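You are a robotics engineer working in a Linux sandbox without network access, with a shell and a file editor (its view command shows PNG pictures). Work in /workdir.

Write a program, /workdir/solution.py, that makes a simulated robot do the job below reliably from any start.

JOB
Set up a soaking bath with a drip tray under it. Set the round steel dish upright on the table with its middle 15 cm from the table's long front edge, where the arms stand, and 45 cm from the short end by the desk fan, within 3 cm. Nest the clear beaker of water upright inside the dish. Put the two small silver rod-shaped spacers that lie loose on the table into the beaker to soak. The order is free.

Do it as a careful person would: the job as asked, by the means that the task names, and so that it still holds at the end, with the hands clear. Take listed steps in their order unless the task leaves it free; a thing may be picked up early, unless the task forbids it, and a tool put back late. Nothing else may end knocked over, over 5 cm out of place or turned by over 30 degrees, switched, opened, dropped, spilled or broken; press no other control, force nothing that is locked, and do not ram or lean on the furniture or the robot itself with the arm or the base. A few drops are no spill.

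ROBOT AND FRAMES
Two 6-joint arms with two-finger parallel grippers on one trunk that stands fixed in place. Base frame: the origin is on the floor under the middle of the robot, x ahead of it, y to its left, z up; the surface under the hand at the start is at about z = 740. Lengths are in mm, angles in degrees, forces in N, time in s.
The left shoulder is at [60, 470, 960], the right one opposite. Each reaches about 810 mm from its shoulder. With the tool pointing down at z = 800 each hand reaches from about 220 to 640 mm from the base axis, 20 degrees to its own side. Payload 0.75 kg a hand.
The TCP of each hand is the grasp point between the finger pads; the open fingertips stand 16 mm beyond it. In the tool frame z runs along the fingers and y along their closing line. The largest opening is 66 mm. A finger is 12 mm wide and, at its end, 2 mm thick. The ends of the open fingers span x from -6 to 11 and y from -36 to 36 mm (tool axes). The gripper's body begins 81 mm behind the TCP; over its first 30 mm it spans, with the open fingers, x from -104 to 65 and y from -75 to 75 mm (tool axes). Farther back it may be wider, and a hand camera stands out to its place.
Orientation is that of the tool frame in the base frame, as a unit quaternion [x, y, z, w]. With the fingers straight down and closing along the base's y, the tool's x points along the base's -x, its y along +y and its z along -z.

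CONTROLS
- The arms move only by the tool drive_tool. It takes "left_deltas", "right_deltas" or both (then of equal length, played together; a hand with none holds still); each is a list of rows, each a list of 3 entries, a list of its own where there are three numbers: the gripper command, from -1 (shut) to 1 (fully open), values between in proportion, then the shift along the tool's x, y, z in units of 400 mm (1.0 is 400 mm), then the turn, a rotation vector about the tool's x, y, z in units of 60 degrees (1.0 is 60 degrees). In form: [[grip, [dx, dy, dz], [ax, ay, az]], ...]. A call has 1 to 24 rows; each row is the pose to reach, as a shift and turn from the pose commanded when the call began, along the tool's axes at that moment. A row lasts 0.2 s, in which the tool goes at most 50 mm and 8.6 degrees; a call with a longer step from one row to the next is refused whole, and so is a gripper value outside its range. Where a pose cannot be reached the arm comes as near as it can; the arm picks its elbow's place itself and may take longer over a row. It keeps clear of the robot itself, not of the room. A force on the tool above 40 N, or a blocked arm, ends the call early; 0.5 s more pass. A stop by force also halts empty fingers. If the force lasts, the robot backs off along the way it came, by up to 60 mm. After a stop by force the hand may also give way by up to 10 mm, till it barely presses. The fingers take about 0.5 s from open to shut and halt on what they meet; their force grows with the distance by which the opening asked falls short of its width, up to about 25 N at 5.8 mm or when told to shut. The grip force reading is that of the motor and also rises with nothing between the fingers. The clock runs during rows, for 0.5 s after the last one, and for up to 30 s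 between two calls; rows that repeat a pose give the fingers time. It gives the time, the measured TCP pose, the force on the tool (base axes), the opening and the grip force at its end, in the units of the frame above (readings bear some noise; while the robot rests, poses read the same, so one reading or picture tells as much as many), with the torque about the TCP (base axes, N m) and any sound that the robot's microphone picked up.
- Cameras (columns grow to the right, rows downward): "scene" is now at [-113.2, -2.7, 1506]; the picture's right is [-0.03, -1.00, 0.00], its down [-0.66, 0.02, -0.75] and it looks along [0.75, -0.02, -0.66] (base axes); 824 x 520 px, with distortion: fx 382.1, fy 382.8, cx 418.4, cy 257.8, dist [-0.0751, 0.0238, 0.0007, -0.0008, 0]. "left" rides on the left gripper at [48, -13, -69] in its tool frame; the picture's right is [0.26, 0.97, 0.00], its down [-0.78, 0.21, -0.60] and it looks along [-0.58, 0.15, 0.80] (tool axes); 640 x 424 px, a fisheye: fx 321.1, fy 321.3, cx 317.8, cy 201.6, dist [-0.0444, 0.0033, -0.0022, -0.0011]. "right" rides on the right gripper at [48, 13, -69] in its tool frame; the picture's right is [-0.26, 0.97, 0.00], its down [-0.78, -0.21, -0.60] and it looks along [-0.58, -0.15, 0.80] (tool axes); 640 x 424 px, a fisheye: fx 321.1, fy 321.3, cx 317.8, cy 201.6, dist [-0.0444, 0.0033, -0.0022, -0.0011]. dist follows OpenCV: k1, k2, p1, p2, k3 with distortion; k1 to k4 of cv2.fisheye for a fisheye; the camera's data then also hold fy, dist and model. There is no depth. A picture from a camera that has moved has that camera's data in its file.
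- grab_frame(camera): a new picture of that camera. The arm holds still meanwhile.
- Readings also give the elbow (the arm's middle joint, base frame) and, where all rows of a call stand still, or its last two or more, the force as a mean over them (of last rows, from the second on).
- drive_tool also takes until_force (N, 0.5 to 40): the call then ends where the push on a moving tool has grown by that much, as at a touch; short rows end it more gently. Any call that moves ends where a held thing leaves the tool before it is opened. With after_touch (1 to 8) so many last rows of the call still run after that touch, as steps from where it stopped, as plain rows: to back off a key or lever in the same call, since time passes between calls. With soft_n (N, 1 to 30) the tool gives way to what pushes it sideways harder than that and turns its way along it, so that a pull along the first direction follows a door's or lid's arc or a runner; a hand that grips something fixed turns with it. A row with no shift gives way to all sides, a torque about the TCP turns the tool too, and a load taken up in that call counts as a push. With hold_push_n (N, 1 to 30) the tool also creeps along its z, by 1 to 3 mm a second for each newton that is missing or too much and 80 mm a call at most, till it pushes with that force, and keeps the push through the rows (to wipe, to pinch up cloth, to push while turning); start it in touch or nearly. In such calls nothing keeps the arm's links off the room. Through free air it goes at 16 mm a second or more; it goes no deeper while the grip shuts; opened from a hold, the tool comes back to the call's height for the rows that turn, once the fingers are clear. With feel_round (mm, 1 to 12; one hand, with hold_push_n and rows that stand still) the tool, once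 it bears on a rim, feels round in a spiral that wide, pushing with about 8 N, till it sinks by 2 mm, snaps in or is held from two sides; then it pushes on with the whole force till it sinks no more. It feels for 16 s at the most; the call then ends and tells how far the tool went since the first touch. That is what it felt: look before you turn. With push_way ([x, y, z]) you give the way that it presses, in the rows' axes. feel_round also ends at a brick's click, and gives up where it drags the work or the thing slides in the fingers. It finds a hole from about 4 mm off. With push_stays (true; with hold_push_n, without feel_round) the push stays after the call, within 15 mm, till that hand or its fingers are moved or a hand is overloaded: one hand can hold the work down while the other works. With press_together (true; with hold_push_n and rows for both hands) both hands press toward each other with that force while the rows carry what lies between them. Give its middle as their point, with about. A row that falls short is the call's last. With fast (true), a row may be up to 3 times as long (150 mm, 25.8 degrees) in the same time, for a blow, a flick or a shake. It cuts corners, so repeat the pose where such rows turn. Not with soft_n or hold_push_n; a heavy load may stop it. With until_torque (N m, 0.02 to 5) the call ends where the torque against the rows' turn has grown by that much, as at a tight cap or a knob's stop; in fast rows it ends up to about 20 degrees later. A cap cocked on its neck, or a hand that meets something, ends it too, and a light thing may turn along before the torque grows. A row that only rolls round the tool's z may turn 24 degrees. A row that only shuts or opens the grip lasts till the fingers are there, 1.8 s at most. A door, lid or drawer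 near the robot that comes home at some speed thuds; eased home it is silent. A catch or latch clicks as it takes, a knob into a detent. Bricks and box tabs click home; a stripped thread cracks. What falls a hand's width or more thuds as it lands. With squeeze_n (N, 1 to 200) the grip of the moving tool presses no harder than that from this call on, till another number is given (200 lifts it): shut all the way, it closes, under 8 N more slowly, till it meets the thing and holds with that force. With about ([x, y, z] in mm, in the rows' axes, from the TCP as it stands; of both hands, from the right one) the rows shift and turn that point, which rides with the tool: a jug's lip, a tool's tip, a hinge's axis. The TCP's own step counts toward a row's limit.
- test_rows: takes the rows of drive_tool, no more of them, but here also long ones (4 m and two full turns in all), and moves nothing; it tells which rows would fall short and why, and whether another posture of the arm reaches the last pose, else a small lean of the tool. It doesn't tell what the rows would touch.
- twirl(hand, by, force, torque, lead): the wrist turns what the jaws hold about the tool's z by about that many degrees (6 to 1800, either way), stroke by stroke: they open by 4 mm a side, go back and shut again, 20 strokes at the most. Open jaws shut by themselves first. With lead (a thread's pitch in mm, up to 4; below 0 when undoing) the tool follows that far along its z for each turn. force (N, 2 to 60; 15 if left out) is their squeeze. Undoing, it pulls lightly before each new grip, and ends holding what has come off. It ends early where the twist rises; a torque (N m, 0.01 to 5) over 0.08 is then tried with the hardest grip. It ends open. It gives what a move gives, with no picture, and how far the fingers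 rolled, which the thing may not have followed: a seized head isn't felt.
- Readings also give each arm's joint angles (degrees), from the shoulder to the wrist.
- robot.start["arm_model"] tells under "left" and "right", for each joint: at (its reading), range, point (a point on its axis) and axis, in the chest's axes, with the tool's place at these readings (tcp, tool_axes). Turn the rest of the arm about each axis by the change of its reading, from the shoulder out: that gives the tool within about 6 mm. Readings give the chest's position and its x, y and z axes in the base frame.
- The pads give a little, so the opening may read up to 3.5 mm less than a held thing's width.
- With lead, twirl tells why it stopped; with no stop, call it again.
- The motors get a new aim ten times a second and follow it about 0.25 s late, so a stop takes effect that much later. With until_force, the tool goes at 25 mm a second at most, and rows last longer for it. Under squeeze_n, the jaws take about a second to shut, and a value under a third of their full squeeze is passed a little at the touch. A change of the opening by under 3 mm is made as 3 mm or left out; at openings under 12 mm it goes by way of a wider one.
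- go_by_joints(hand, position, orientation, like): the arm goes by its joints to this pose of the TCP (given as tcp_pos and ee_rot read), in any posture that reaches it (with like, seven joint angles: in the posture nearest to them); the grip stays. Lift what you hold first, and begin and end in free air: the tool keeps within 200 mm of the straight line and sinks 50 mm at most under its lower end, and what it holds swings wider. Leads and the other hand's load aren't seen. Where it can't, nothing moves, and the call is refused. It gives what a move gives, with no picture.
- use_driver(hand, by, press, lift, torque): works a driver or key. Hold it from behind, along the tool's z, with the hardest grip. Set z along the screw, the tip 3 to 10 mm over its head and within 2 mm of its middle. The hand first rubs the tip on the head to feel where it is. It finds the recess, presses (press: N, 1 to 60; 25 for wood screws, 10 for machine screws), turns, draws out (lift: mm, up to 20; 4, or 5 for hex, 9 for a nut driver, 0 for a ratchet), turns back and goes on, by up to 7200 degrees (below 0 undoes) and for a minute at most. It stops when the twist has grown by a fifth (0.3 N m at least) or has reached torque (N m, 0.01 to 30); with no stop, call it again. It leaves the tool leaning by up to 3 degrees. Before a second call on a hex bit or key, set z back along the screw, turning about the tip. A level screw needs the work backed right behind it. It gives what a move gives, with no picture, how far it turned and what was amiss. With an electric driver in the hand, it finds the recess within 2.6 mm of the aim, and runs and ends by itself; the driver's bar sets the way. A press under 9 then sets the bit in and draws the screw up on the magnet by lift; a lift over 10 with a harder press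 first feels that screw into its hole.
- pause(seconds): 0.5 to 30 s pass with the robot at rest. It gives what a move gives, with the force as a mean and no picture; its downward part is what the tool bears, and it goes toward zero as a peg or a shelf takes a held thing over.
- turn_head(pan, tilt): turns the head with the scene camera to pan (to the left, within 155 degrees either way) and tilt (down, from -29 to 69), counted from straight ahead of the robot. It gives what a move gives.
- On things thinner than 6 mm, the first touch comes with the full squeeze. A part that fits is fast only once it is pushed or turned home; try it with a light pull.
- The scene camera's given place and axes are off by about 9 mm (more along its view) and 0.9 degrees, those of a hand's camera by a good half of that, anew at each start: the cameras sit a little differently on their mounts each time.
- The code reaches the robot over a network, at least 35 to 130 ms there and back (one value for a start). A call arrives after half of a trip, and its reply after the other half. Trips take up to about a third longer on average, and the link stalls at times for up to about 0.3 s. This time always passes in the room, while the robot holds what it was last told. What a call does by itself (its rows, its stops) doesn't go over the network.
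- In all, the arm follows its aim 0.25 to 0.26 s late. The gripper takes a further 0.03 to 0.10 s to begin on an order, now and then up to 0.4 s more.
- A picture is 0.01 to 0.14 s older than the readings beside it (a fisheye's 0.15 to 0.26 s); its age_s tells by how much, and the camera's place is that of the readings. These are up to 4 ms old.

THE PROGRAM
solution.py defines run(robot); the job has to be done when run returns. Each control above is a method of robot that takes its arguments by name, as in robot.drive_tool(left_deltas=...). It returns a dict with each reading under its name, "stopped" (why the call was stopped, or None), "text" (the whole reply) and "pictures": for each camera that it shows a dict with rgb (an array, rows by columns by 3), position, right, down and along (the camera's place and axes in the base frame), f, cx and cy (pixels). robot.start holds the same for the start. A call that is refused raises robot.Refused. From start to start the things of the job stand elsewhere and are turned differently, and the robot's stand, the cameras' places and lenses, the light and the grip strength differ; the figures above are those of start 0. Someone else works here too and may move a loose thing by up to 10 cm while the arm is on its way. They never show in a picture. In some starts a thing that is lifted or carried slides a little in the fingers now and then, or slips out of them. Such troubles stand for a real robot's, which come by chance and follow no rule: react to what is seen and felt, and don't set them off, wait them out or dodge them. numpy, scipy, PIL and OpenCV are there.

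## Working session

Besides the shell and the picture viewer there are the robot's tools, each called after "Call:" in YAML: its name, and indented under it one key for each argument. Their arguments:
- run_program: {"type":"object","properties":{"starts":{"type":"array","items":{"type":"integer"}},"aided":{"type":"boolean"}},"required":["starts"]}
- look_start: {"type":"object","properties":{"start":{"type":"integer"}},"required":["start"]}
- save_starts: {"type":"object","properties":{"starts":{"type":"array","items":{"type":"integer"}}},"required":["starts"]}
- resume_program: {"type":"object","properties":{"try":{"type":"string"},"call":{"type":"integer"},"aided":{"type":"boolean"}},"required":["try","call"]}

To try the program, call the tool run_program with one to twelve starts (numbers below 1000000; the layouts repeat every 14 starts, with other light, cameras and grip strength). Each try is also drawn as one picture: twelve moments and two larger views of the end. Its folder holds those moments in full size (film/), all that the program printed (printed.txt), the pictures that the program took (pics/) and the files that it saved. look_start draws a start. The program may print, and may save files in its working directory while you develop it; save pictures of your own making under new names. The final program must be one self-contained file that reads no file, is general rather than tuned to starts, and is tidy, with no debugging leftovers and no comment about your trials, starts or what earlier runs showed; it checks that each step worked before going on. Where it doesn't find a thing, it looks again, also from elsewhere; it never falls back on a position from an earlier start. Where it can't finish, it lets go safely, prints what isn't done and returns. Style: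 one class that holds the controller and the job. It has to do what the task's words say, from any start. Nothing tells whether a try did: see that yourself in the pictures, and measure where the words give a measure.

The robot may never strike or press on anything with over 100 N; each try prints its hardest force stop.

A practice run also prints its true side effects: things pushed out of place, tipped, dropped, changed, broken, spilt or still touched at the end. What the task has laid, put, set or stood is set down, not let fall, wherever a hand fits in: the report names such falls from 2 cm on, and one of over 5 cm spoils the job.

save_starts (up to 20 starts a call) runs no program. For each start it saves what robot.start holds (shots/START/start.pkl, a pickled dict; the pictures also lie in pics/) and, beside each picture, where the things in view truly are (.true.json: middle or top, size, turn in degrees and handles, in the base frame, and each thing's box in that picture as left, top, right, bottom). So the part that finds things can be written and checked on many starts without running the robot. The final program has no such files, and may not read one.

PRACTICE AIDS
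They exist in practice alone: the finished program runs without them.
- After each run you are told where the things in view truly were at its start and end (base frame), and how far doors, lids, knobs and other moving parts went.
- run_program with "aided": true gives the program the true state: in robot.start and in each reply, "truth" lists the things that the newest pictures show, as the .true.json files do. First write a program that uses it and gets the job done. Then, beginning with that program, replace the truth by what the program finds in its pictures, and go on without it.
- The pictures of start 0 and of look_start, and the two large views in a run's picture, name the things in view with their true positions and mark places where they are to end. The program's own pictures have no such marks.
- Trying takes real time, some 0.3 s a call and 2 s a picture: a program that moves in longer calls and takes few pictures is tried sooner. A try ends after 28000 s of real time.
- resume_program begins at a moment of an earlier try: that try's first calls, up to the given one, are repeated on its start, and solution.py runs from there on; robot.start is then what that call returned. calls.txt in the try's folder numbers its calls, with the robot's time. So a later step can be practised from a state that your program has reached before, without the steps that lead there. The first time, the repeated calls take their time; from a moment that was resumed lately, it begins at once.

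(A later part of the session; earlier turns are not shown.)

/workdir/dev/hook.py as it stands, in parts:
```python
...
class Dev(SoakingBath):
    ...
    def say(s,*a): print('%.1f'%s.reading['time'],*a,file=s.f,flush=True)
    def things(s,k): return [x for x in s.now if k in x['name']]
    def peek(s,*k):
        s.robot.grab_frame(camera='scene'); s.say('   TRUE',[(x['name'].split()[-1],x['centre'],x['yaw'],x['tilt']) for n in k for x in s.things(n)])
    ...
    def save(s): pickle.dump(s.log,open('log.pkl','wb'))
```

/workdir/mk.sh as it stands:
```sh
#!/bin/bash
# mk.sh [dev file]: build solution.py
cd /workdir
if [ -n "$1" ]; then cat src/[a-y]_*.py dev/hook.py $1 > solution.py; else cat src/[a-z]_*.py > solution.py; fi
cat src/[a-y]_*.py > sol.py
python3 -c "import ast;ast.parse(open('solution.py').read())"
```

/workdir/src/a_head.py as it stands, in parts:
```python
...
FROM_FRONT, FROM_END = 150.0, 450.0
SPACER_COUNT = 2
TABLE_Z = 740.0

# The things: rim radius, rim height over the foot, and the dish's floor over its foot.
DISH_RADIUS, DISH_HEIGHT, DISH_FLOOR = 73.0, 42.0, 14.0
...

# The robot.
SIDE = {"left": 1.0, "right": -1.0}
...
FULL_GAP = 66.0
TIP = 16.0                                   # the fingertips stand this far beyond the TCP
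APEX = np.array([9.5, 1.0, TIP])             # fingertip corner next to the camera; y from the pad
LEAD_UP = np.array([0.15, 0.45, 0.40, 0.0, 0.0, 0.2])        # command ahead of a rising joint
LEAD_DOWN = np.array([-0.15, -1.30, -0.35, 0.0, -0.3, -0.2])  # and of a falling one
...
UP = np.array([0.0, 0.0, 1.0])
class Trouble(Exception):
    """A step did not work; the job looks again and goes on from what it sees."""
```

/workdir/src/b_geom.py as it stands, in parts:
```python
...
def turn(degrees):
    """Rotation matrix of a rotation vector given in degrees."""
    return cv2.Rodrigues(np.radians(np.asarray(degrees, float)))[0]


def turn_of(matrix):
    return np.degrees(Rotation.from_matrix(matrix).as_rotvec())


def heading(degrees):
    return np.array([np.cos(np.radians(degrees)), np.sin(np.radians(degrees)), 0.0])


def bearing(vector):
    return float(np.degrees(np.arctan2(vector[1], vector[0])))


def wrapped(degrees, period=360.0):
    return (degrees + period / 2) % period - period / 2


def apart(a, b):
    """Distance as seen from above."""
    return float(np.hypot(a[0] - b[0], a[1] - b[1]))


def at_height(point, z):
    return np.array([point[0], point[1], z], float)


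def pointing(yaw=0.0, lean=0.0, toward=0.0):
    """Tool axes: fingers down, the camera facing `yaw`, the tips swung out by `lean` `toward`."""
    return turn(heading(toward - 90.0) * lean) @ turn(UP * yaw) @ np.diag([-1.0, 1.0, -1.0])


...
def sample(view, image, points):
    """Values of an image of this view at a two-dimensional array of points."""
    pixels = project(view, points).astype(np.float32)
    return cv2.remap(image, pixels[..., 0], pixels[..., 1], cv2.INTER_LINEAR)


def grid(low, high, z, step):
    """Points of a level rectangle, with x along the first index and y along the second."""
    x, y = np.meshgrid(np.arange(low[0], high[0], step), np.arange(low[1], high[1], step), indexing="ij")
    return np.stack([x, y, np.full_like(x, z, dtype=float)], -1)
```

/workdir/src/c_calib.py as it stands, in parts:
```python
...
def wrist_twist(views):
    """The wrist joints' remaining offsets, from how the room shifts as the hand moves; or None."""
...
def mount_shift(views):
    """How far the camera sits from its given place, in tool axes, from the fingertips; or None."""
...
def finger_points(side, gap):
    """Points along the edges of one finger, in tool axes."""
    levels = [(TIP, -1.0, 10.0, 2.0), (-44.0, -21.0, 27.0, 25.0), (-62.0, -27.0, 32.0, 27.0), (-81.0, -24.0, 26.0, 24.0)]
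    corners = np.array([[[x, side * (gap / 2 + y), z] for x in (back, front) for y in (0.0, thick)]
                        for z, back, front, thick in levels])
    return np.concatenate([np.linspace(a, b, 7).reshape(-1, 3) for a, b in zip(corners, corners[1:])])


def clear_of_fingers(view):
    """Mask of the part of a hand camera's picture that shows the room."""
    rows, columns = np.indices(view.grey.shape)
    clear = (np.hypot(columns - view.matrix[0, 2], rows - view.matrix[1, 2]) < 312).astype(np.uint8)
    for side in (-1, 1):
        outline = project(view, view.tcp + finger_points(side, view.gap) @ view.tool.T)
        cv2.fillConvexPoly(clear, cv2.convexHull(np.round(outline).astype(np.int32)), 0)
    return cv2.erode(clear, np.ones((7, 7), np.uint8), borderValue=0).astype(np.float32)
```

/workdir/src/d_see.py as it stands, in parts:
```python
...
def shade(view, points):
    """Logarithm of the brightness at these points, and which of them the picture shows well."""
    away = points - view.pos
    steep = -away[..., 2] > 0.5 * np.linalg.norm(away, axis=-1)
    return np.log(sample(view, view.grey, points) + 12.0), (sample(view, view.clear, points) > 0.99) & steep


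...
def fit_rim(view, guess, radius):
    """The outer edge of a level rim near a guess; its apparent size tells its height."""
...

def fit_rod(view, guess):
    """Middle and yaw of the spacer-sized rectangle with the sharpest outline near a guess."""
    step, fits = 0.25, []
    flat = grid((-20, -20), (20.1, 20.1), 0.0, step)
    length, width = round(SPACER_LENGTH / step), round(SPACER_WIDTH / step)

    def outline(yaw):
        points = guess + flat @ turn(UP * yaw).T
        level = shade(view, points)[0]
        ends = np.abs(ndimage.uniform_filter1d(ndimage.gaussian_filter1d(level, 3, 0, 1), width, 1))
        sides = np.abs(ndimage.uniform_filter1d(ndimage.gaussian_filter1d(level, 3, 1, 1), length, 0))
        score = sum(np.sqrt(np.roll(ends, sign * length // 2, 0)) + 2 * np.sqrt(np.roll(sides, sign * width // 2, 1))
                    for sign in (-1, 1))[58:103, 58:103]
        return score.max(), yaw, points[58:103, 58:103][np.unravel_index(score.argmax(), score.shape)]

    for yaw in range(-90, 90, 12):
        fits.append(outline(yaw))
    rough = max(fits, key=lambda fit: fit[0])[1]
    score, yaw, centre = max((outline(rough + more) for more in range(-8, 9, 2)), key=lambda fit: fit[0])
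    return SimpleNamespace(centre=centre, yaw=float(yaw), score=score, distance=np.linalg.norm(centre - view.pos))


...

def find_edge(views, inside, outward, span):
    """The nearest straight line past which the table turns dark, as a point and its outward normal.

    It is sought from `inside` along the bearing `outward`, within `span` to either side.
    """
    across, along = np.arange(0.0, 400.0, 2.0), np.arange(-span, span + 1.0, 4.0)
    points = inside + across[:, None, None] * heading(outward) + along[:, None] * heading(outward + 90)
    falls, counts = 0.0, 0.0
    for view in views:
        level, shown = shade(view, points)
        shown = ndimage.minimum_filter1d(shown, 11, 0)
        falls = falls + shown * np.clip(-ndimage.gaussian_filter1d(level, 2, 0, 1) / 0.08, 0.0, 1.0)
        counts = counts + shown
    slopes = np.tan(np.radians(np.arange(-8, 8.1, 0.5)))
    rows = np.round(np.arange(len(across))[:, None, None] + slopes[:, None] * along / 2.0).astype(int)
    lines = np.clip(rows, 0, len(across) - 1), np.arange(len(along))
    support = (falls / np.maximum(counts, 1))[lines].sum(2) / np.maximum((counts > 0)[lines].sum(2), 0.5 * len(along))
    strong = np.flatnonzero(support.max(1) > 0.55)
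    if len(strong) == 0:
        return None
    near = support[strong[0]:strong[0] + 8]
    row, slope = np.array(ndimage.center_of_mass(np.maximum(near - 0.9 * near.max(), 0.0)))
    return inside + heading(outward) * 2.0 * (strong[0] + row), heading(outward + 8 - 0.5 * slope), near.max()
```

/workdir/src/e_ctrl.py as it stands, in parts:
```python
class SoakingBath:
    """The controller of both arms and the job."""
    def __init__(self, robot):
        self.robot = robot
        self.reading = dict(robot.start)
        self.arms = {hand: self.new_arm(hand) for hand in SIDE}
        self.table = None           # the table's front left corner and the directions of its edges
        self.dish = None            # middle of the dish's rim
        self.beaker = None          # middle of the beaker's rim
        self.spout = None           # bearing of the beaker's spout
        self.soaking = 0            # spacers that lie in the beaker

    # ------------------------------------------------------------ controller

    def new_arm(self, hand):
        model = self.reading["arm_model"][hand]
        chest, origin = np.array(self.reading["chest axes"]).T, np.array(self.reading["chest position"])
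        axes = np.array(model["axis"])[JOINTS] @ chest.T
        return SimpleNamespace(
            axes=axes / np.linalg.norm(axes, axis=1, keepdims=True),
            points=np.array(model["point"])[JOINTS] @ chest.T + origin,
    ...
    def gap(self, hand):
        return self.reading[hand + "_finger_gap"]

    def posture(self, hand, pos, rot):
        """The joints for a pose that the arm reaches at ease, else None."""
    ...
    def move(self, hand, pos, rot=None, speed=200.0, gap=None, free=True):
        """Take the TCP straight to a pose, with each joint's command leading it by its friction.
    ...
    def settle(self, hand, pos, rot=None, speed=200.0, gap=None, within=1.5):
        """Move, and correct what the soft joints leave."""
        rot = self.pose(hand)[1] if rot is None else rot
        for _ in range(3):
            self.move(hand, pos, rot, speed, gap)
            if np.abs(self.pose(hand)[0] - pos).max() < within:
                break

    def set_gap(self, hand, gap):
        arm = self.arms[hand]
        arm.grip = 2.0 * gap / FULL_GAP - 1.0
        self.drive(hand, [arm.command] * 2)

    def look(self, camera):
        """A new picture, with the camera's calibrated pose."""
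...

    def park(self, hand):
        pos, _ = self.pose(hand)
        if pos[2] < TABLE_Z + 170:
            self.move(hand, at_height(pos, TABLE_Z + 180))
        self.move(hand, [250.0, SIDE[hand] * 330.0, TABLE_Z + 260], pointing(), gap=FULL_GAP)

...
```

View /workdir/v/a.png

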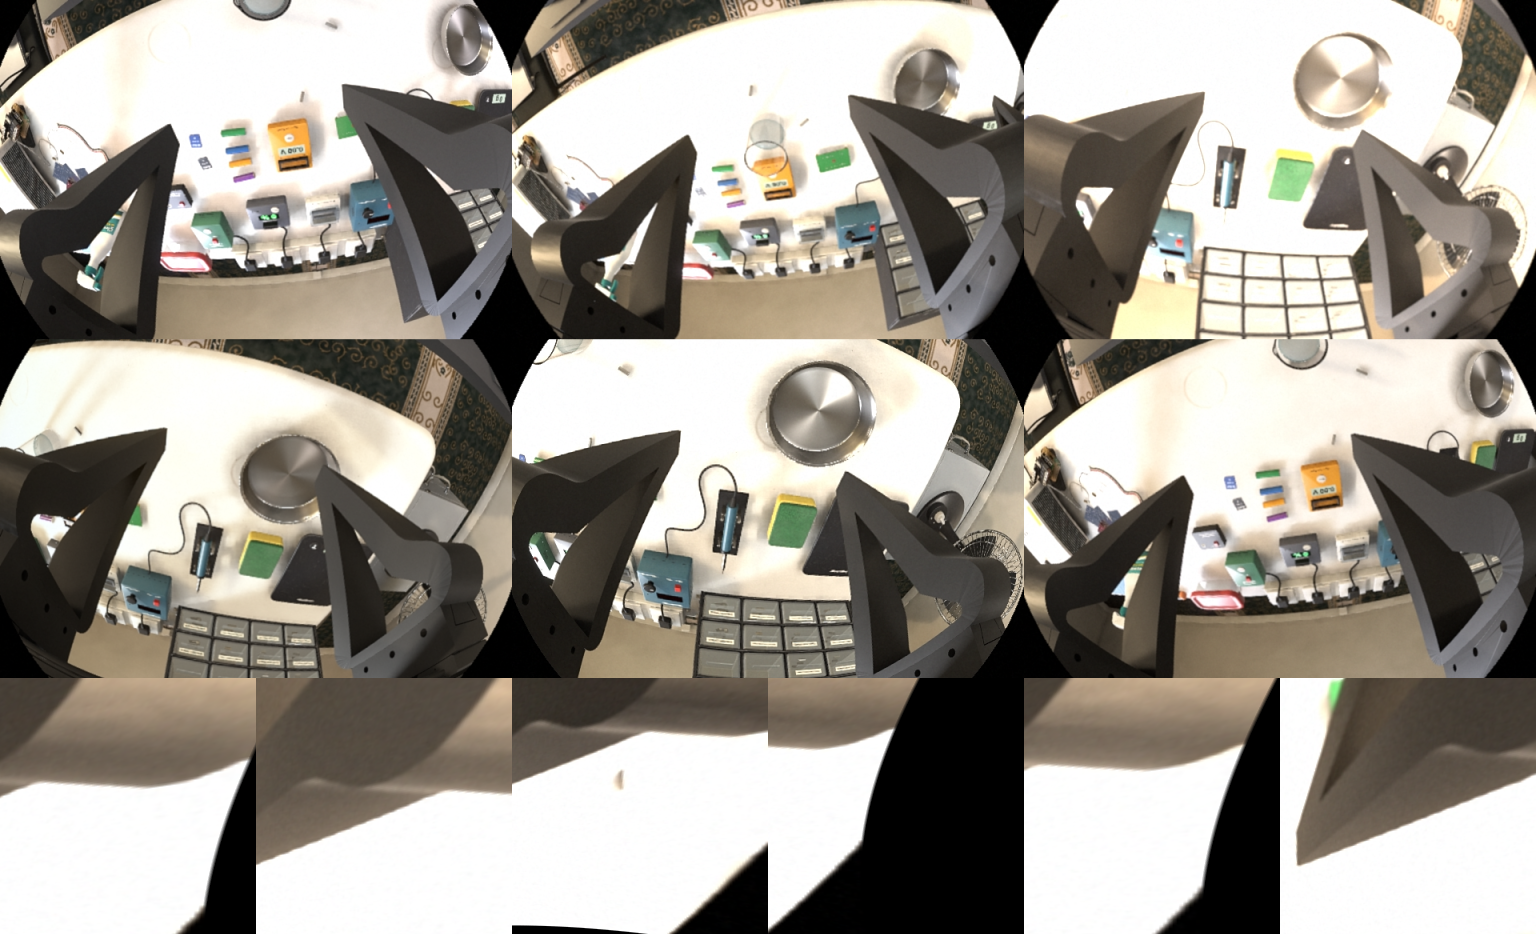

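```bash
cd /workdir && python3 - <<'E'
s=open('src/a_head.py').read()
a=s.index('# The things'); b=s.index('# The robot.')
s=s[:a]+'''# The things. A vessel is pinched by its wall, `pinch` from its axis and `depth` under its rim; it is
# seen best at `sight` in tool axes.
DISH = SimpleNamespace(name="dish", hand="left", radius=74.5, height=42.0, floor=14.0,
                       pinch=69.0, depth=9.0, flare=16.0, sight=(-30.0, 0.0, 195.0))
BEAKER = SimpleNamespace(name="beaker", hand="right", radius=35.6, height=95.0,
                         pinch=34.0, depth=16.0, flare=0.0, sight=(8.0, 0.0, 110.0))
SPACER_LENGTH, SPACER_WIDTH = 20.0, 5.5
RELEASE_DEPTH = 46.0                         # the fingertips fit this far into the beaker

'''+s[b:]
s=s.replace('''LEAD_UP =''','''PAD = np.array([3.0, 0.0, TIP])              # middle of the fingertips
SAFE_Z = TABLE_Z + 150.0                     # from here up the hand passes over everything
LEAD_UP =''')
open('src/a_head.py','w').write(s)

s=open('src/b_geom.py').read()
s=s.replace('''def at_height(''','''def off_path(point, start, end):
    """Distance from a straight path, as seen from above."""
    way = (end - start)[:2]
    return apart(point, start[:2] + way * np.clip((point - start)[:2] @ way / (way @ way + 1e-9), 0.0, 1.0))


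def at_height(''')
open('src/b_geom.py','w').write(s)

s=open('src/d_see.py').read()
a=s.index('def fit_rod'); b=s.index('def find_edge')
s=s[:a]+'''def is_rim(vessel, rim, least):
    """Whether a fit shows this vessel along at least this share of its rim."""
    return (rim.lined if vessel is BEAKER else rim.support) >= max(least, 0.55 * rim.shown)


def find_rim(view, vessel, low, high):
    """The best fit of a vessel's rim in a rectangle, or None."""
    z = view.table_z + vessel.height
    rims = [fit_rim(view, guess, vessel.radius) for guess in rim_guesses(view, vessel.radius, z, low, high)]
    rims = [rim for rim in rims if is_rim(vessel, rim, 0.4) and abs(rim.centre[2] - z) < 28]
    return max(rims, key=lambda rim: rim.support, default=None)


def fit_rod(view, guess):
    """Middle, yaw and sharpness of the spacer-sized rectangle that fits best near a guess."""
    flat, near = grid((-20, -20), (20.1, 20.1), 0.0, 0.25), np.s_[58:103, 58:103]
    length, width = round(4 * SPACER_LENGTH), round(4 * SPACER_WIDTH)

    def outline(yaw):
        points = guess + flat @ turn(UP * yaw).T
        level = shade(view, points)[0]
        ends = np.abs(ndimage.uniform_filter1d(ndimage.gaussian_filter1d(level, 3, 0, 1), width, 1))
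        sides = np.abs(ndimage.uniform_filter1d(ndimage.gaussian_filter1d(level, 3, 1, 1), length, 0))
        score = sum(np.sqrt(np.roll(ends, sign * length // 2, 0)) + 2 * np.sqrt(np.roll(sides, sign * width // 2, 1))
                    for sign in (-1, 1))[near]
        centre = points[near][np.unravel_index(score.argmax(), score.shape)]
        return SimpleNamespace(centre=centre, yaw=float(yaw), sharpness=score.max())

    rough = max(map(outline, range(-90, 90, 12)), key=lambda rod: rod.sharpness)
    return max(map(outline, rough.yaw + np.arange(-8, 9, 2)), key=lambda rod: rod.sharpness)


def table_map(view, low, high):
    """A rectangle of the table from above: points, which are shown, its colour, and the picture's ratio to that."""
    points = grid(low, high, view.table_z + SPACER_WIDTH / 2, 1.0)
    colour = sample(view, view.rgb, points)
    table = cv2.medianBlur(colour.astype(np.uint8), 41) + 1.0
    return points, shade(view, points)[1], table, cv2.GaussianBlur(colour, (0, 0), 0.8) / table


def find_rods(view, low, high):
    """Small colourless rods that lie alone on the table in a rectangle."""
    points, shown, table, ratio = table_map(view, low - 20, high + 20)
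    burnt = table.min(2) > 248
    odd = np.abs(ratio - 1.0).max(2) > np.where(burnt, 0.08, 0.16)
    labels, rods = ndimage.label(ndimage.binary_closing(odd, iterations=2))[0], []
    for number, box in enumerate(ndimage.find_objects(labels), 1):
        spots = np.argwhere(labels[box] == number) + [box[0].start, box[1].start]
        middle = tuple(np.round(spots.mean(0)).astype(int))
        if not 30 < len(spots) < 360 or min(middle) < 20 or (np.array(odd.shape) - middle).min() < 20:
            continue
        around = tuple(slice(m - 15, m + 16) for m in middle)
        width, length = np.sqrt(12 * np.abs(np.linalg.eigvalsh(np.cov(spots.T))))
        tint = ratio[tuple(spots.T)].mean(0)
        alone = shown[around].mean() > 0.97 and odd[around][labels[around] != number].mean() < 0.07
        on_table = table[middle].mean() > 0.75 * np.percentile(view.grey, 85)
        shaped = 15 < length < 31 and (3.0 if burnt[middle] else 5.5) < width < 17
        if alone and on_table and shaped and tint.mean() < 0.95 and np.ptp(tint) < 0.2 * tint.mean():
            rod = fit_rod(view, points[middle])
            if rod.sharpness > (0.45 if burnt[middle] else 0.65):
                rods.append(rod)
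    return rods


def is_bare(views, spot, radius):
    """Whether the pictures show nothing but table top around a spot."""
    points, bare = grid(spot[:2] - radius, spot[:2] + radius, TABLE_Z, 3.0), False
    for view in views:
        level, shown = shade(view, points)
        bare = bare | (shown & (level > np.log(0.68 * np.percentile(view.grey, 85) + 12.0)))
    return np.mean(bare) > 0.985


'''+s[b:].replace(", near.max()\n","\n")
open('src/d_see.py','w').write(s)

s=open('src/c_calib.py').read()
s=s.replace('''def clear_of_fingers''','''def hand_points(gap):
    """Points on the fingers, the camera and the underside of the gripper's body, in tool axes."""
    body, camera = grid((-104, -75), (66, 76), -81.0, 18.7), grid((28, -35), (69, 36), -55.0, 10.0)
    return np.r_[finger_points(-1, gap), finger_points(1, gap), body.reshape(-1, 3), camera.reshape(-1, 3)]


def clear_of_fingers''')
open('src/c_calib.py','w').write(s)

s=open('src/e_ctrl.py').read()
a=s.index('        self.table = None'); b=s.index('    # ------------------------------------------------------------ controller')
s=s[:a]+'''        self.calibrated = set()
        self.corner = None          # the table's front corner by the fan
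        self.goal = None            # where the dish's middle is to be
        self.rims = {}              # middle of each vessel's rim, as last seen
        self.spacers = []           # the loose spacers, as last seen
        self.overview = []          # the last pictures of the table around them
        self.soaking = 0            # how many spacers lie in the beaker
        self.held = None            # the hand that holds something, and the pose in which it took it

'''+s[b:]
a=s.index('    def park(')
s=s[:a]+'''    def rise(self, hand, z=SAFE_Z):
        """Draw the hand back along its fingers till it is this high."""
        pos, rot = self.pose(hand)
        if pos[2] < z - 8:
            back = pos + rot[:, 2] * (z - pos[2]) / rot[2, 2]
            self.move(hand, back, speed=120.0)

    def travel(self, hand, pos, rot, gap=None, speed=200.0):
        """Go to a pose high over the table, without sweeping anything on the way."""
        self.rise(hand, min(SAFE_Z, pos[2]))
        self.move(hand, pos, rot, speed, gap)

    def touch_down(self, hand, pos, rot):
        """Lower the hand to about this pose, and on till it or its load rests on something."""
        self.move(hand, pos + 4.0 * UP, rot, speed=80.0, free=False)
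        for depth in (0.0, 4.0, 8.0, 12.0, 16.0):
            before = self.pose(hand)[0][2]
            self.move(hand, pos - depth * UP, rot, speed=40.0, free=False)
            z = self.pose(hand)[0][2]
            if before - z < 1.2 and z > pos[2] - depth + 2.0:
                return

    def park(self, hand):
        self.travel(hand, np.array([250.0, SIDE[hand] * 330.0, TABLE_Z + 260]), pointing(), FULL_GAP)

    def calibrate(self, hand):
        """Find the wrist's offsets and the camera's place from pictures along a short tour."""
        arm, views = self.arms[hand], []
        tour = [(260, 300, 270), (260, 140, 270), (370, 130, 210), (360, 290, 200), (230, 220, 200), (310, 60, 240)]
        for count, (x, y, height) in enumerate(tour, 1):
            self.move(hand, [x, SIDE[hand] * y, TABLE_Z + height], pointing(), gap=FULL_GAP)
            views.append(self.look(hand))
            if count >= 4:
                twist, mount = wrist_twist(views), mount_shift(views)
                if twist is not None and mount is not None:
                    arm.twist, arm.mount = twist, mount
                    self.calibrated.add(hand)
                    return
        raise Trouble(f"the {hand} hand's camera could not be calibrated")

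'''
open('src/e_ctrl.py','w').write(s)
E
cat > src/f_look.py <<'E'
    # ------------------------------------------------------------ looking

    def look_at(self, hand, point, sight, yaw=0.0):
        """A picture with the point at `sight` in tool axes; the tool leans as far as reach demands."""
        outward = bearing(point - self.arms[hand].points[1])
        for lean in (0.0, 8.0, 16.0, 24.0, 32.0):
            rot = pointing(yaw, lean, outward)
            if self.posture(hand, point - rot @ sight, rot) is not None:
                self.travel(hand, point - rot @ sight, rot, None if self.held else FULL_GAP)
                return self.look(hand)
        return None

    def survey(self, hand, wide=False):
        """Pictures of this hand's side of the table, one after the other."""
        first = 200.0 if self.corner is None else self.corner[0] + 50.0
        columns = (-40.0, 200.0, 440.0) if wide else (110.0, 310.0)
        for count, y in enumerate(columns):
            for x in (0.0, 100.0, 200.0)[::-1 if count % 2 else 1]:
                spot = np.array([first + x, SIDE[hand] * y, TABLE_Z])
                view = self.look_at(hand, spot, (-25.0, 0.0, 240.0), SIDE[hand] * -30.0 * wide)
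                if view is not None:
                    yield view

    def strip(self, centre=None, reach=150.0):
        """The part of the table in which the loose things can be, or its part around a point."""
        low, high = self.corner[:2] - [0.0, 1000.0], self.corner[:2] + [340.0, -10.0]
        if centre is None:
            return low, high
        centre = np.clip(centre[:2], low, high)
        return np.maximum(low, centre - reach), np.minimum(high, centre + reach)

    def find_table(self):
        """Measure the table's front edge and its end by the fan, and from them the dish's place."""
        views = []
        for wide in (False, True):
            views += self.survey("left", wide)
            front = find_edge(views, np.array([430.0, 60.0, TABLE_Z]), 180.0, 200.0)
            end = front and find_edge(views, np.array([front[0][0] + 140.0, 180.0, TABLE_Z]), 90.0, 80.0)
            if end:
                normals, offsets = np.array([front[1], end[1]])[:, :2], np.array([front[0] @ front[1], end[0] @ end[1]])
                self.corner = np.array([front[0][0], end[0][1], TABLE_Z])
                self.goal = np.append(np.linalg.solve(normals, offsets - [FROM_FRONT, FROM_END]), TABLE_Z)
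                self.note_rim(DISH, views)
                return
        raise Trouble("the table's edges were not found")

    def note_rim(self, vessel, views):
        """Remember where these pictures show a vessel best."""
        rims = [rim for rim in (find_rim(view, vessel, *self.strip()) for view in views) if rim]
        if rims:
            self.rims[vessel.name] = max(rims, key=lambda rim: rim.support).level

    def rim_guesses(self, vessel, hand):
        """Places to look for a vessel: where it was, and then where new pictures show one."""
        if vessel.name in self.rims:
            yield self.rims[vessel.name]
        for wide in (False, True):
            for view in self.survey(hand, wide):
                rim = find_rim(view, vessel, *self.strip())
                if rim:
                    yield rim.level

    def inspect(self, vessel, hand=None):
        """Measure a vessel's rim from above, seeking it if it is not where it was."""
        hand = hand or vessel.hand
        for guess in self.rim_guesses(vessel, hand):
            for _ in range(3):
                view = self.look_at(hand, guess, vessel.sight)
                rim = view and find_rim(view, vessel, *self.strip(guess))
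                if not rim:
                    break
                if apart(rim.centre, guess) < 15 and is_rim(vessel, rim, 0.5):
                    self.rims[vessel.name] = rim.centre
                    return rim
                guess = rim.level
        raise Trouble(f"the {vessel.name} was not found")

    def confirm(self, vessel, hand, least=0.22):
        """Look from where the hand is; the vessel's rim if it still stands where it did, else None."""
        rim = fit_rim(self.look(hand), self.rims[vessel.name], vessel.radius)
        return rim if is_rim(vessel, rim, least) and apart(rim.level, self.rims[vessel.name]) < 10 else None

    def note_spacers(self, views):
        """Remember the loose spacers that these pictures show, the clearest first."""
        groups = []
        for view in views:
            for rod in find_rods(view, *self.strip()):
                if not any(self.hides(vessel, view, rod.centre) for vessel in (DISH, BEAKER)):
                    group = next((g for g in groups if apart(g[0].centre, rod.centre) < 16), None)
                    groups.append([rod]) if group is None else group.append(rod)
        groups.sort(key=lambda group: -sum(rod.sharpness for rod in group))
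        self.spacers = [max(group, key=lambda rod: rod.sharpness) for group in groups]

    def hides(self, vessel, view, point):
        """Whether a vessel is in the line of sight to a point on the table."""
        if vessel.name not in self.rims:
            return False
        rim = self.rims[vessel.name]
        passing = point + (view.pos - point) * (rim[2] - point[2]) / (view.pos[2] - point[2])
        return off_path(rim, point, passing) < vessel.radius

    def find_spacers(self):
        """Look for the spacers that are still to soak, and for the beaker."""
        self.overview = []
        for wide in (False, True):
            self.overview += self.survey("right", wide)
            self.note_rim(BEAKER, self.overview)
            self.note_spacers(self.overview)
            if len(self.spacers) >= SPACER_COUNT - self.soaking:
                break
        self.spacers = self.spacers[:SPACER_COUNT - self.soaking]

E
cat > src/g_job.py <<'E'
    # ------------------------------------------------------------ planning

    def room(self, pos, rot, gap, rims):
        """How far the hand keeps from these vessels as it comes along its fingers to a pose."""
        points = np.concatenate([pos - back * rot[:, 2] + hand_points(gap) @ rot.T for back in (0, 30, 60, 90)])
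        return min((np.maximum(np.linalg.norm(points[:, :2] - rims[vessel.name][:2], axis=1) - vessel.radius,
                               points[:, 2] - rims[vessel.name][2]).min()
                    for vessel in (DISH, BEAKER) if vessel.name in rims), default=np.inf)

    def spacer_grasp(self, rod, rims):
        """Tool axes with which the right hand can take a spacer among these vessels, or None."""
        outward = bearing(rod.centre - self.arms["right"].points[1])
        yaws = sorted((rod.yaw, rod.yaw + 180.0), key=lambda yaw: abs(wrapped(yaw - outward / 2)))
        for lean in (0.0, 7.0, 14.0):
            for yaw in yaws:
                rot = pointing(yaw, lean, outward)
                pos = rod.centre - rot @ PAD
                if (self.room(pos, rot, SPACER_GAP, rims) > 12
                        and all(self.posture("right", pos - back * rot[:, 2], rot) is not None for back in (0, 125))):
                    return rot
        return None

    def wall_grasp(self, vessel, rim, shifts, others):
        """The pose in which to pinch a vessel's wall so that it can be carried through these shifts."""
        outward, options = bearing(rim.centre + shifts[-1] - self.arms[vessel.hand].points[1]), []
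        for side in range(-90, 91, 15):
            inward = outward + side
            if vessel is BEAKER and rim.spout is not None and abs(wrapped(inward + 180 - rim.spout)) < 40:
                continue
            for yaw in (inward - 90, inward + 90):
                for lean in (0.0, 8.0, 16.0):
                    rot = turn(heading(inward) * lean * -np.sign(side)) @ pointing(yaw, vessel.flare, inward)
                    pos = rim.centre - heading(inward) * vessel.pinch - vessel.depth * UP - rot[:, 0] * PAD[0]
                    options.append((8 * lean + abs(side) + abs(wrapped(yaw)) / 3, pos, rot))
        for _, pos, rot in sorted(options, key=lambda option: option[0]):
            poses = [pos + shift for shift in shifts] + [pos + shift - 60 * rot[:, 2] for shift in (0.0, shifts[-1])]
            if (all(self.posture(vessel.hand, p, rot) is not None for p in poses)
                    and min(self.room(pos + shift, rot, WALL_GAP, others) for shift in (0.0, shifts[-1])) > 8):
                return pos, rot
        raise Trouble(f"there is no way to take the {vessel.name}")

    def route(self, vessel, start, end, rise):
        """Shifts that carry a vessel just over the table, and the beaker over the dish's rim."""
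        way = at_height(end - start, 0.0)
        shares = np.linspace(0.0, 1.0, 41)
        over = [share for share in shares if vessel is BEAKER and DISH.name in self.rims
                and apart(start + share * way, self.rims[DISH.name]) < DISH.radius + BEAKER.radius + 20]
        if not over:
            return [LIFT * UP, way + LIFT * UP, way + rise * UP]
        foot = start[2] - vessel.height - self.arms[vessel.hand].table_z
        low, high = (LIFT - foot) * UP, (DISH.height + 22.0 - foot) * UP
        before = [low, over[0] * way + low] if over[0] > 0 else []
        after = [over[-1] * way + low, way + low] if over[-1] < 1 else []
        return before + [over[0] * way + high, over[-1] * way + high] + after + [way + rise * UP]

    def blocks_dish(self, beaker):
        return off_path(beaker, self.rims[DISH.name], self.goal) < DISH.radius + BEAKER.radius + 30

    def free_spot(self):
        """The nearest bare spot for the beaker that leaves the spacers and the dish's way free."""
        beaker = self.rims[BEAKER.name]
        spots = grid((self.corner[0] + 65, -480), (self.corner[0] + 220, -130), beaker[2], 25.0).reshape(-1, 3)
        for spot in sorted(spots, key=lambda spot: apart(spot, beaker)):
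            if (apart(spot, beaker) > 30 and not self.blocks_dish(spot + [0, 15, 0])
                    and all(apart(spot, rod.centre) > 190 for rod in self.spacers)
                    and is_bare(self.overview, spot, 45.0)):
                return spot
        raise Trouble("there is no free spot for the beaker")

    # ------------------------------------------------------------ handling

    def grip(self, hand, name):
        """Shut the fingers on something thin."""
        pose = self.pose(hand)
        self.set_gap(hand, 0.0)
        self.held = hand, *pose
        self.check_hold(name)

    def check_hold(self, name):
        hand = self.held[0]
        if self.gap(hand) < 1.2:
            self.held = None
            raise Trouble(f"the {name} is not in the fingers")

    def let_go(self, pos, rot):
        """Set down what is held, open the fingers and draw them back."""
        hand = self.held[0]
        self.touch_down(hand, pos, rot)
        self.held = None
        self.move(hand, self.pose(hand)[0] - 1.0 * UP, speed=40.0, free=False)
        self.set_gap(hand, WALL_GAP)
        self.move(hand, self.pose(hand)[0] - 60 * rot[:, 2], speed=80.0)

    def carry(self, vessel, rim, target, rise=0.0, on_the_way=None):
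        """Move a vessel to stand at a target, `rise` higher than it stood."""
        hand = vessel.hand
        others = {name: centre for name, centre in self.rims.items() if name != vessel.name}
        pos, rot = self.wall_grasp(vessel, rim, self.route(vessel, rim.centre, target, rise), others)
        self.travel(hand, pos - rot[:, 2] * max(60.0, SAFE_Z - pos[2]), rot, WALL_GAP)
        self.move(hand, pos - rot[:, 2] * 55.0, rot)
        near = self.confirm(vessel, hand)
        if not near:
            raise Trouble(f"the {vessel.name} is no longer where it was")
        pos = pos + near.level - rim.centre
        self.settle(hand, pos - rot[:, 2] * 40.0, rot, speed=80.0, within=2.5)
        self.move(hand, pos, rot, speed=60.0, free=False)
        self.grip(hand, vessel.name)
        pos = self.held[1]
        shifts = self.route(vessel, near.level, target, rise)
        for shift in shifts[:-1]:
            if on_the_way and shift[2] > 2 * LIFT:
                on_the_way = on_the_way()
            self.move(hand, pos + shift, rot, speed=90.0)
            self.rims[vessel.name] = at_height(near.level + shift, near.level[2])
            self.check_hold(vessel.name)
        self.let_go(pos + shifts[-1], rot)
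        self.rims[vessel.name] = near.level + shifts[-1]

    def move_beaker_aside(self):
        rim = self.inspect(BEAKER)
        foot = rim.centre[2] - BEAKER.height - self.arms["right"].table_z
        self.carry(BEAKER, rim, self.free_spot(), -DISH.floor if foot > DISH.floor / 2 else 0.0)
        self.inspect(BEAKER)

    def take_spacer(self, rod):
        """Take a spacer off the table, aiming anew from ever nearer."""
        for back in (125.0, 45.0):
            rot = self.spacer_grasp(rod, self.rims)
            if rot is None:
                raise Trouble("the hand has no room at the spacer")
            pos = rod.centre - rot @ PAD - back * rot[:, 2]
            if back > 100 or np.linalg.norm(turn_of(rot @ self.pose("right")[1].T)) > 30:
                self.travel("right", pos - (125.0 - back) * rot[:, 2], rot, SPACER_GAP)
            if back < 100:
                self.move("right", pos, rot, speed=120.0)
            view = self.look("right")
            seen = [other for other in find_rods(view, *self.strip(rod.centre, 25.0))]
            rod = fit_rod(view, at_height(rod.centre, view.table_z + SPACER_WIDTH / 2)) if not seen else seen[0]
            if rod.sharpness < 0.5:
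                raise Trouble("the spacer is no longer where it was")
        pos = at_height(rod.centre, view.table_z) - rot @ PAD
        self.settle("right", pos + 14.0 * UP, rot, speed=80.0, within=2.0)
        self.touch_down("right", pos, rot)
        self.grip("right", "spacer")
        if self.gap("right") > SPACER_WIDTH + 2.5:
            raise Trouble("the fingers hold something wider than a spacer")
        self.move("right", self.pose("right")[0] + 15.0 * UP, speed=60.0)
        self.check_hold("spacer")

    def soak_spacer(self):
        """Lower the held spacer as far into the beaker as the fingers fit, and let go of it there."""
        rot = pointing()
        for _ in range(3):
            self.travel("right", self.rims[BEAKER.name] + 20.0 * UP - rot @ PAD, rot, speed=120.0)
            self.check_hold("spacer")
            rim = self.confirm(BEAKER, "right", 0.35)
            if rim:
                break
            self.inspect(BEAKER)
        else:
            raise Trouble("the beaker was not seen under the hand")
        mouth = rim.centre - rot @ PAD
        self.settle("right", mouth - 20.0 * UP, rot, speed=60.0)
        self.settle("right", mouth - RELEASE_DEPTH * UP, rot, speed=40.0, within=2.0)
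        self.check_hold("spacer")
        self.set_gap("right", 12.0)
        self.set_gap("right", 0.0)
        if self.gap("right") < 1.2:
            self.held = None
            self.soaking += 1
        self.move("right", mouth + 30.0 * UP, rot, speed=60.0)
        if self.held:
            raise Trouble("the spacer did not leave the fingers")

    def recover(self):
        """After a mishap, put back what is still held and lift the hands clear."""
        if self.held and self.gap(self.held[0]) >= 1.2:
            hand, pos, rot = self.held
            z = max(self.pose(hand)[0][2], pos[2] + LIFT)
            if apart(self.pose(hand)[0], pos) > 15:
                self.move(hand, at_height(pos, z), rot, speed=90.0)
            self.let_go(pos, rot)
        self.held = None
        for hand in SIDE:
            if self.pose(hand)[0][2] < SAFE_Z - 8:
                self.set_gap(hand, SPACER_GAP)
                self.rise(hand)

    # ------------------------------------------------------------ the job

    def prepare(self):
        """Calibrate both arms and measure the table."""
        if "left" not in self.calibrated:
            self.park("right")
            self.calibrate("left")
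        if self.goal is None:
            self.find_table()
            self.inspect(DISH)
            self.arms["left"].table_z = self.rims[DISH.name][2] - DISH.height
        self.park("left")
        if "right" not in self.calibrated:
            self.calibrate("right")

    def soak_spacers(self):
        self.find_spacers()
        if self.soaking == 0:
            self.arms["right"].table_z = self.inspect(BEAKER).centre[2] - BEAKER.height
        while self.spacers:
            if any(self.spacer_grasp(rod, self.rims) is None for rod in self.spacers):
                self.move_beaker_aside()
            self.take_spacer(self.spacers[0])
            self.soak_spacer()
            self.spacers.pop(0)
        if self.soaking < SPACER_COUNT:
            raise Trouble("a spacer was not found")

    def place_dish(self):
        for _ in range(3):
            self.park("right")
            rim = self.inspect(DISH)
            if apart(rim.centre, self.goal) < 10:
                return
            if self.blocks_dish(self.rims[BEAKER.name]):
                self.park("left")
                self.move_beaker_aside()
            else:
                self.carry(DISH, rim, self.goal)
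        raise Trouble("the dish is not at its place")

    def nest_beaker(self):
        self.park("left")
        dish = self.inspect(DISH, "right").centre
        rim = self.inspect(BEAKER)
        self.carry(BEAKER, rim, dish, DISH.floor)
        self.inspect(BEAKER)
        self.park("right")
        self.inspect(DISH)
        self.park("left")

    def attempt(self, step, tries=4):
        for _ in range(tries):
            try:
                step()
                return True
            except Trouble as trouble:
                print(f"{step.__name__}: {trouble}")
                self.recover()
        return False

    def run(self):
        for step in (self.prepare, self.soak_spacers, self.place_dish, self.nest_beaker):
            self.attempt(step)


E
cat > src/z_run.py <<'E'
def run(robot):
    SoakingBath(robot).run()
E
sed -i 's/^SAFE_Z = /SPACER_GAP, WALL_GAP = 24.0, 32.0            # openings with which the fingers come to a grasp\nLIFT = 16.0                                  # a vessel is carried this high over the table\nSAFE_Z = /' src/a_head.py
cat > dev/full.py <<'E'
def run(robot):
    s=Dev(robot)
    def wrap(n):
        f=getattr(s,n)
        def g(*a,**k):
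            s.tag=n; s.say('>>',n,*[x.name for x in a if hasattr(x,'name')]); o=f(*a,**k)
            if n in('inspect','confirm'): s.say('   =',o and (o.centre,o.level,'%.2f %.2f %.2f'%(o.shown,o.support,o.lined),o.spout),[(x['centre'],x.get('tilt')) for x in s.things(a[0].name)])
            if n=='find_table': s.say('   =',s.corner,s.goal,s.rims)
            if n=='find_spacers': s.say('   =',s.rims,[(r.centre,r.yaw,round(r.sharpness,2)) for r in s.spacers])
            if n in('grip','let_go','soak_spacer','set_gap'): s.say('   gap',s.gap('left'),s.gap('right'))
            if n in('grip','let_go','soak_spacer') and PEEK: s.peek('dish','beaker','spacer')
            return o
        g.__name__=n; setattr(s,n,g)
    PEEK='truth' in robot.start
    for n in 'calibrate find_table find_spacers inspect confirm grip let_go carry take_spacer soak_spacer recover touch_down set_gap'.split(): wrap(n)
    try: s.run()
    except Exception: print(traceback.format_exc()[-900:])
    s.save()
E
./mk.sh dev/full.py
```

```text
(no output)
```

Call:
run_program:
  starts: [0]
  aided: true

```text
start 0: the program ran to its end; ended at 348 s after 240 calls; force stops 2, the hardest at 40 N; side effects: none; picture: runs/009_start0/film.png
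truly, at the start (base frame, mm): steel parts dish middle [437.0, 204.0, 761.0], turned -9.0 degrees; table front strip top [435.0, -170.0, 740.0], turned -90.0 degrees; lab beaker middle [437.0, -201.0, 787.0], turned -122.0 degrees; 20 mm steel spacer middle [515.0, -264.0, 743.0], turned -10.0 degrees; 20 mm steel spacer middle [512.0, -139.0, 743.0], turned -180.0 degrees; kitchen scale tare button middle [575.0, 245.0, 759.0], slid to -0.0 (shut 0.0, open 2.0); sponge middle [630.0, 155.0, 756.0]; soldering iron middle [681.0, 50.0, 778.0], turned -90.0 degrees; soldering iron cord middle [642.0, -13.0, 748.0]; soldering iron rest middle [668.0, 50.0, 761.0], turned -90.0 degrees; cell tester button middle [606.0, -250.0, 763.0], slid to -0.0 (shut 0.0, open 2.0); green practice board middle [610.0, -120.0, 744.0], turned -84.0 degrees
truly, at the end (base frame, mm): steel parts dish middle [436.0, -44.0, 761.0], turned -14.0 degrees; table front strip top [435.0, -170.0, 740.0], turned -90.0 degrees; lab beaker middle [435.0, -47.0, 801.0], turned -117.0 degrees; kitchen scale tare button middle [575.0, 245.0, 759.0], slid to -0.0 (shut 0.0, open 2.0); green rechargeable cell middle [583.0, -355.0, 747.0], turned -95.0 degrees; cell tester button middle [606.0, -250.0, 763.0], slid to -0.0 (shut 0.0, open 2.0); blue memory card middle [590.0, -440.0, 741.0], turned -98.0 degrees
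truly, parts that move: kitchen scale tare button slides from 0 (shut) to 2 (open) mm: -0 at the start, -0 to -0 on the way, -0 at the end; cell tester button slides from 0 (shut) to 2 (open) mm: -0 at the start, -0 to -0 on the way, -0 at the end; desk fan vanes turns from 0 (shut) to 180 (open) degrees: 0 at the start, 0 to 0 on the way, 0 at the end; soldering heat dial turns from 0 (shut) to 200 (open) degrees: 0 at the start, 0 to 0 on the way, 0 at the end; soldering station switch slides from 0 (shut) to 14 (open) mm: 0 at the start, 0 to 0 on the way, 0 at the end; card writer button slides from 0 (shut) to 2 (open) mm: -0 at the start, -0 to -0 on the way, -0 at the end; cell charger lid turns from 0 (shut) to 110 (open) degrees: -0 at the start, -0 to -0 on the way, -0 at the end; battery pack switch slides from 0 (shut) to 14 (open) mm: 0 at the start, 0 to 0 on the way, 0 at the end
soak_spacers: the spacer is no longer where it was
soak_spacers: stopped in row 8 (right hand): the held thing left the tool; the commanded pose is now the measured one
soak_spacers: stopped in row 16 (right hand): the held thing left the tool; the commanded pose is now the measured one
```

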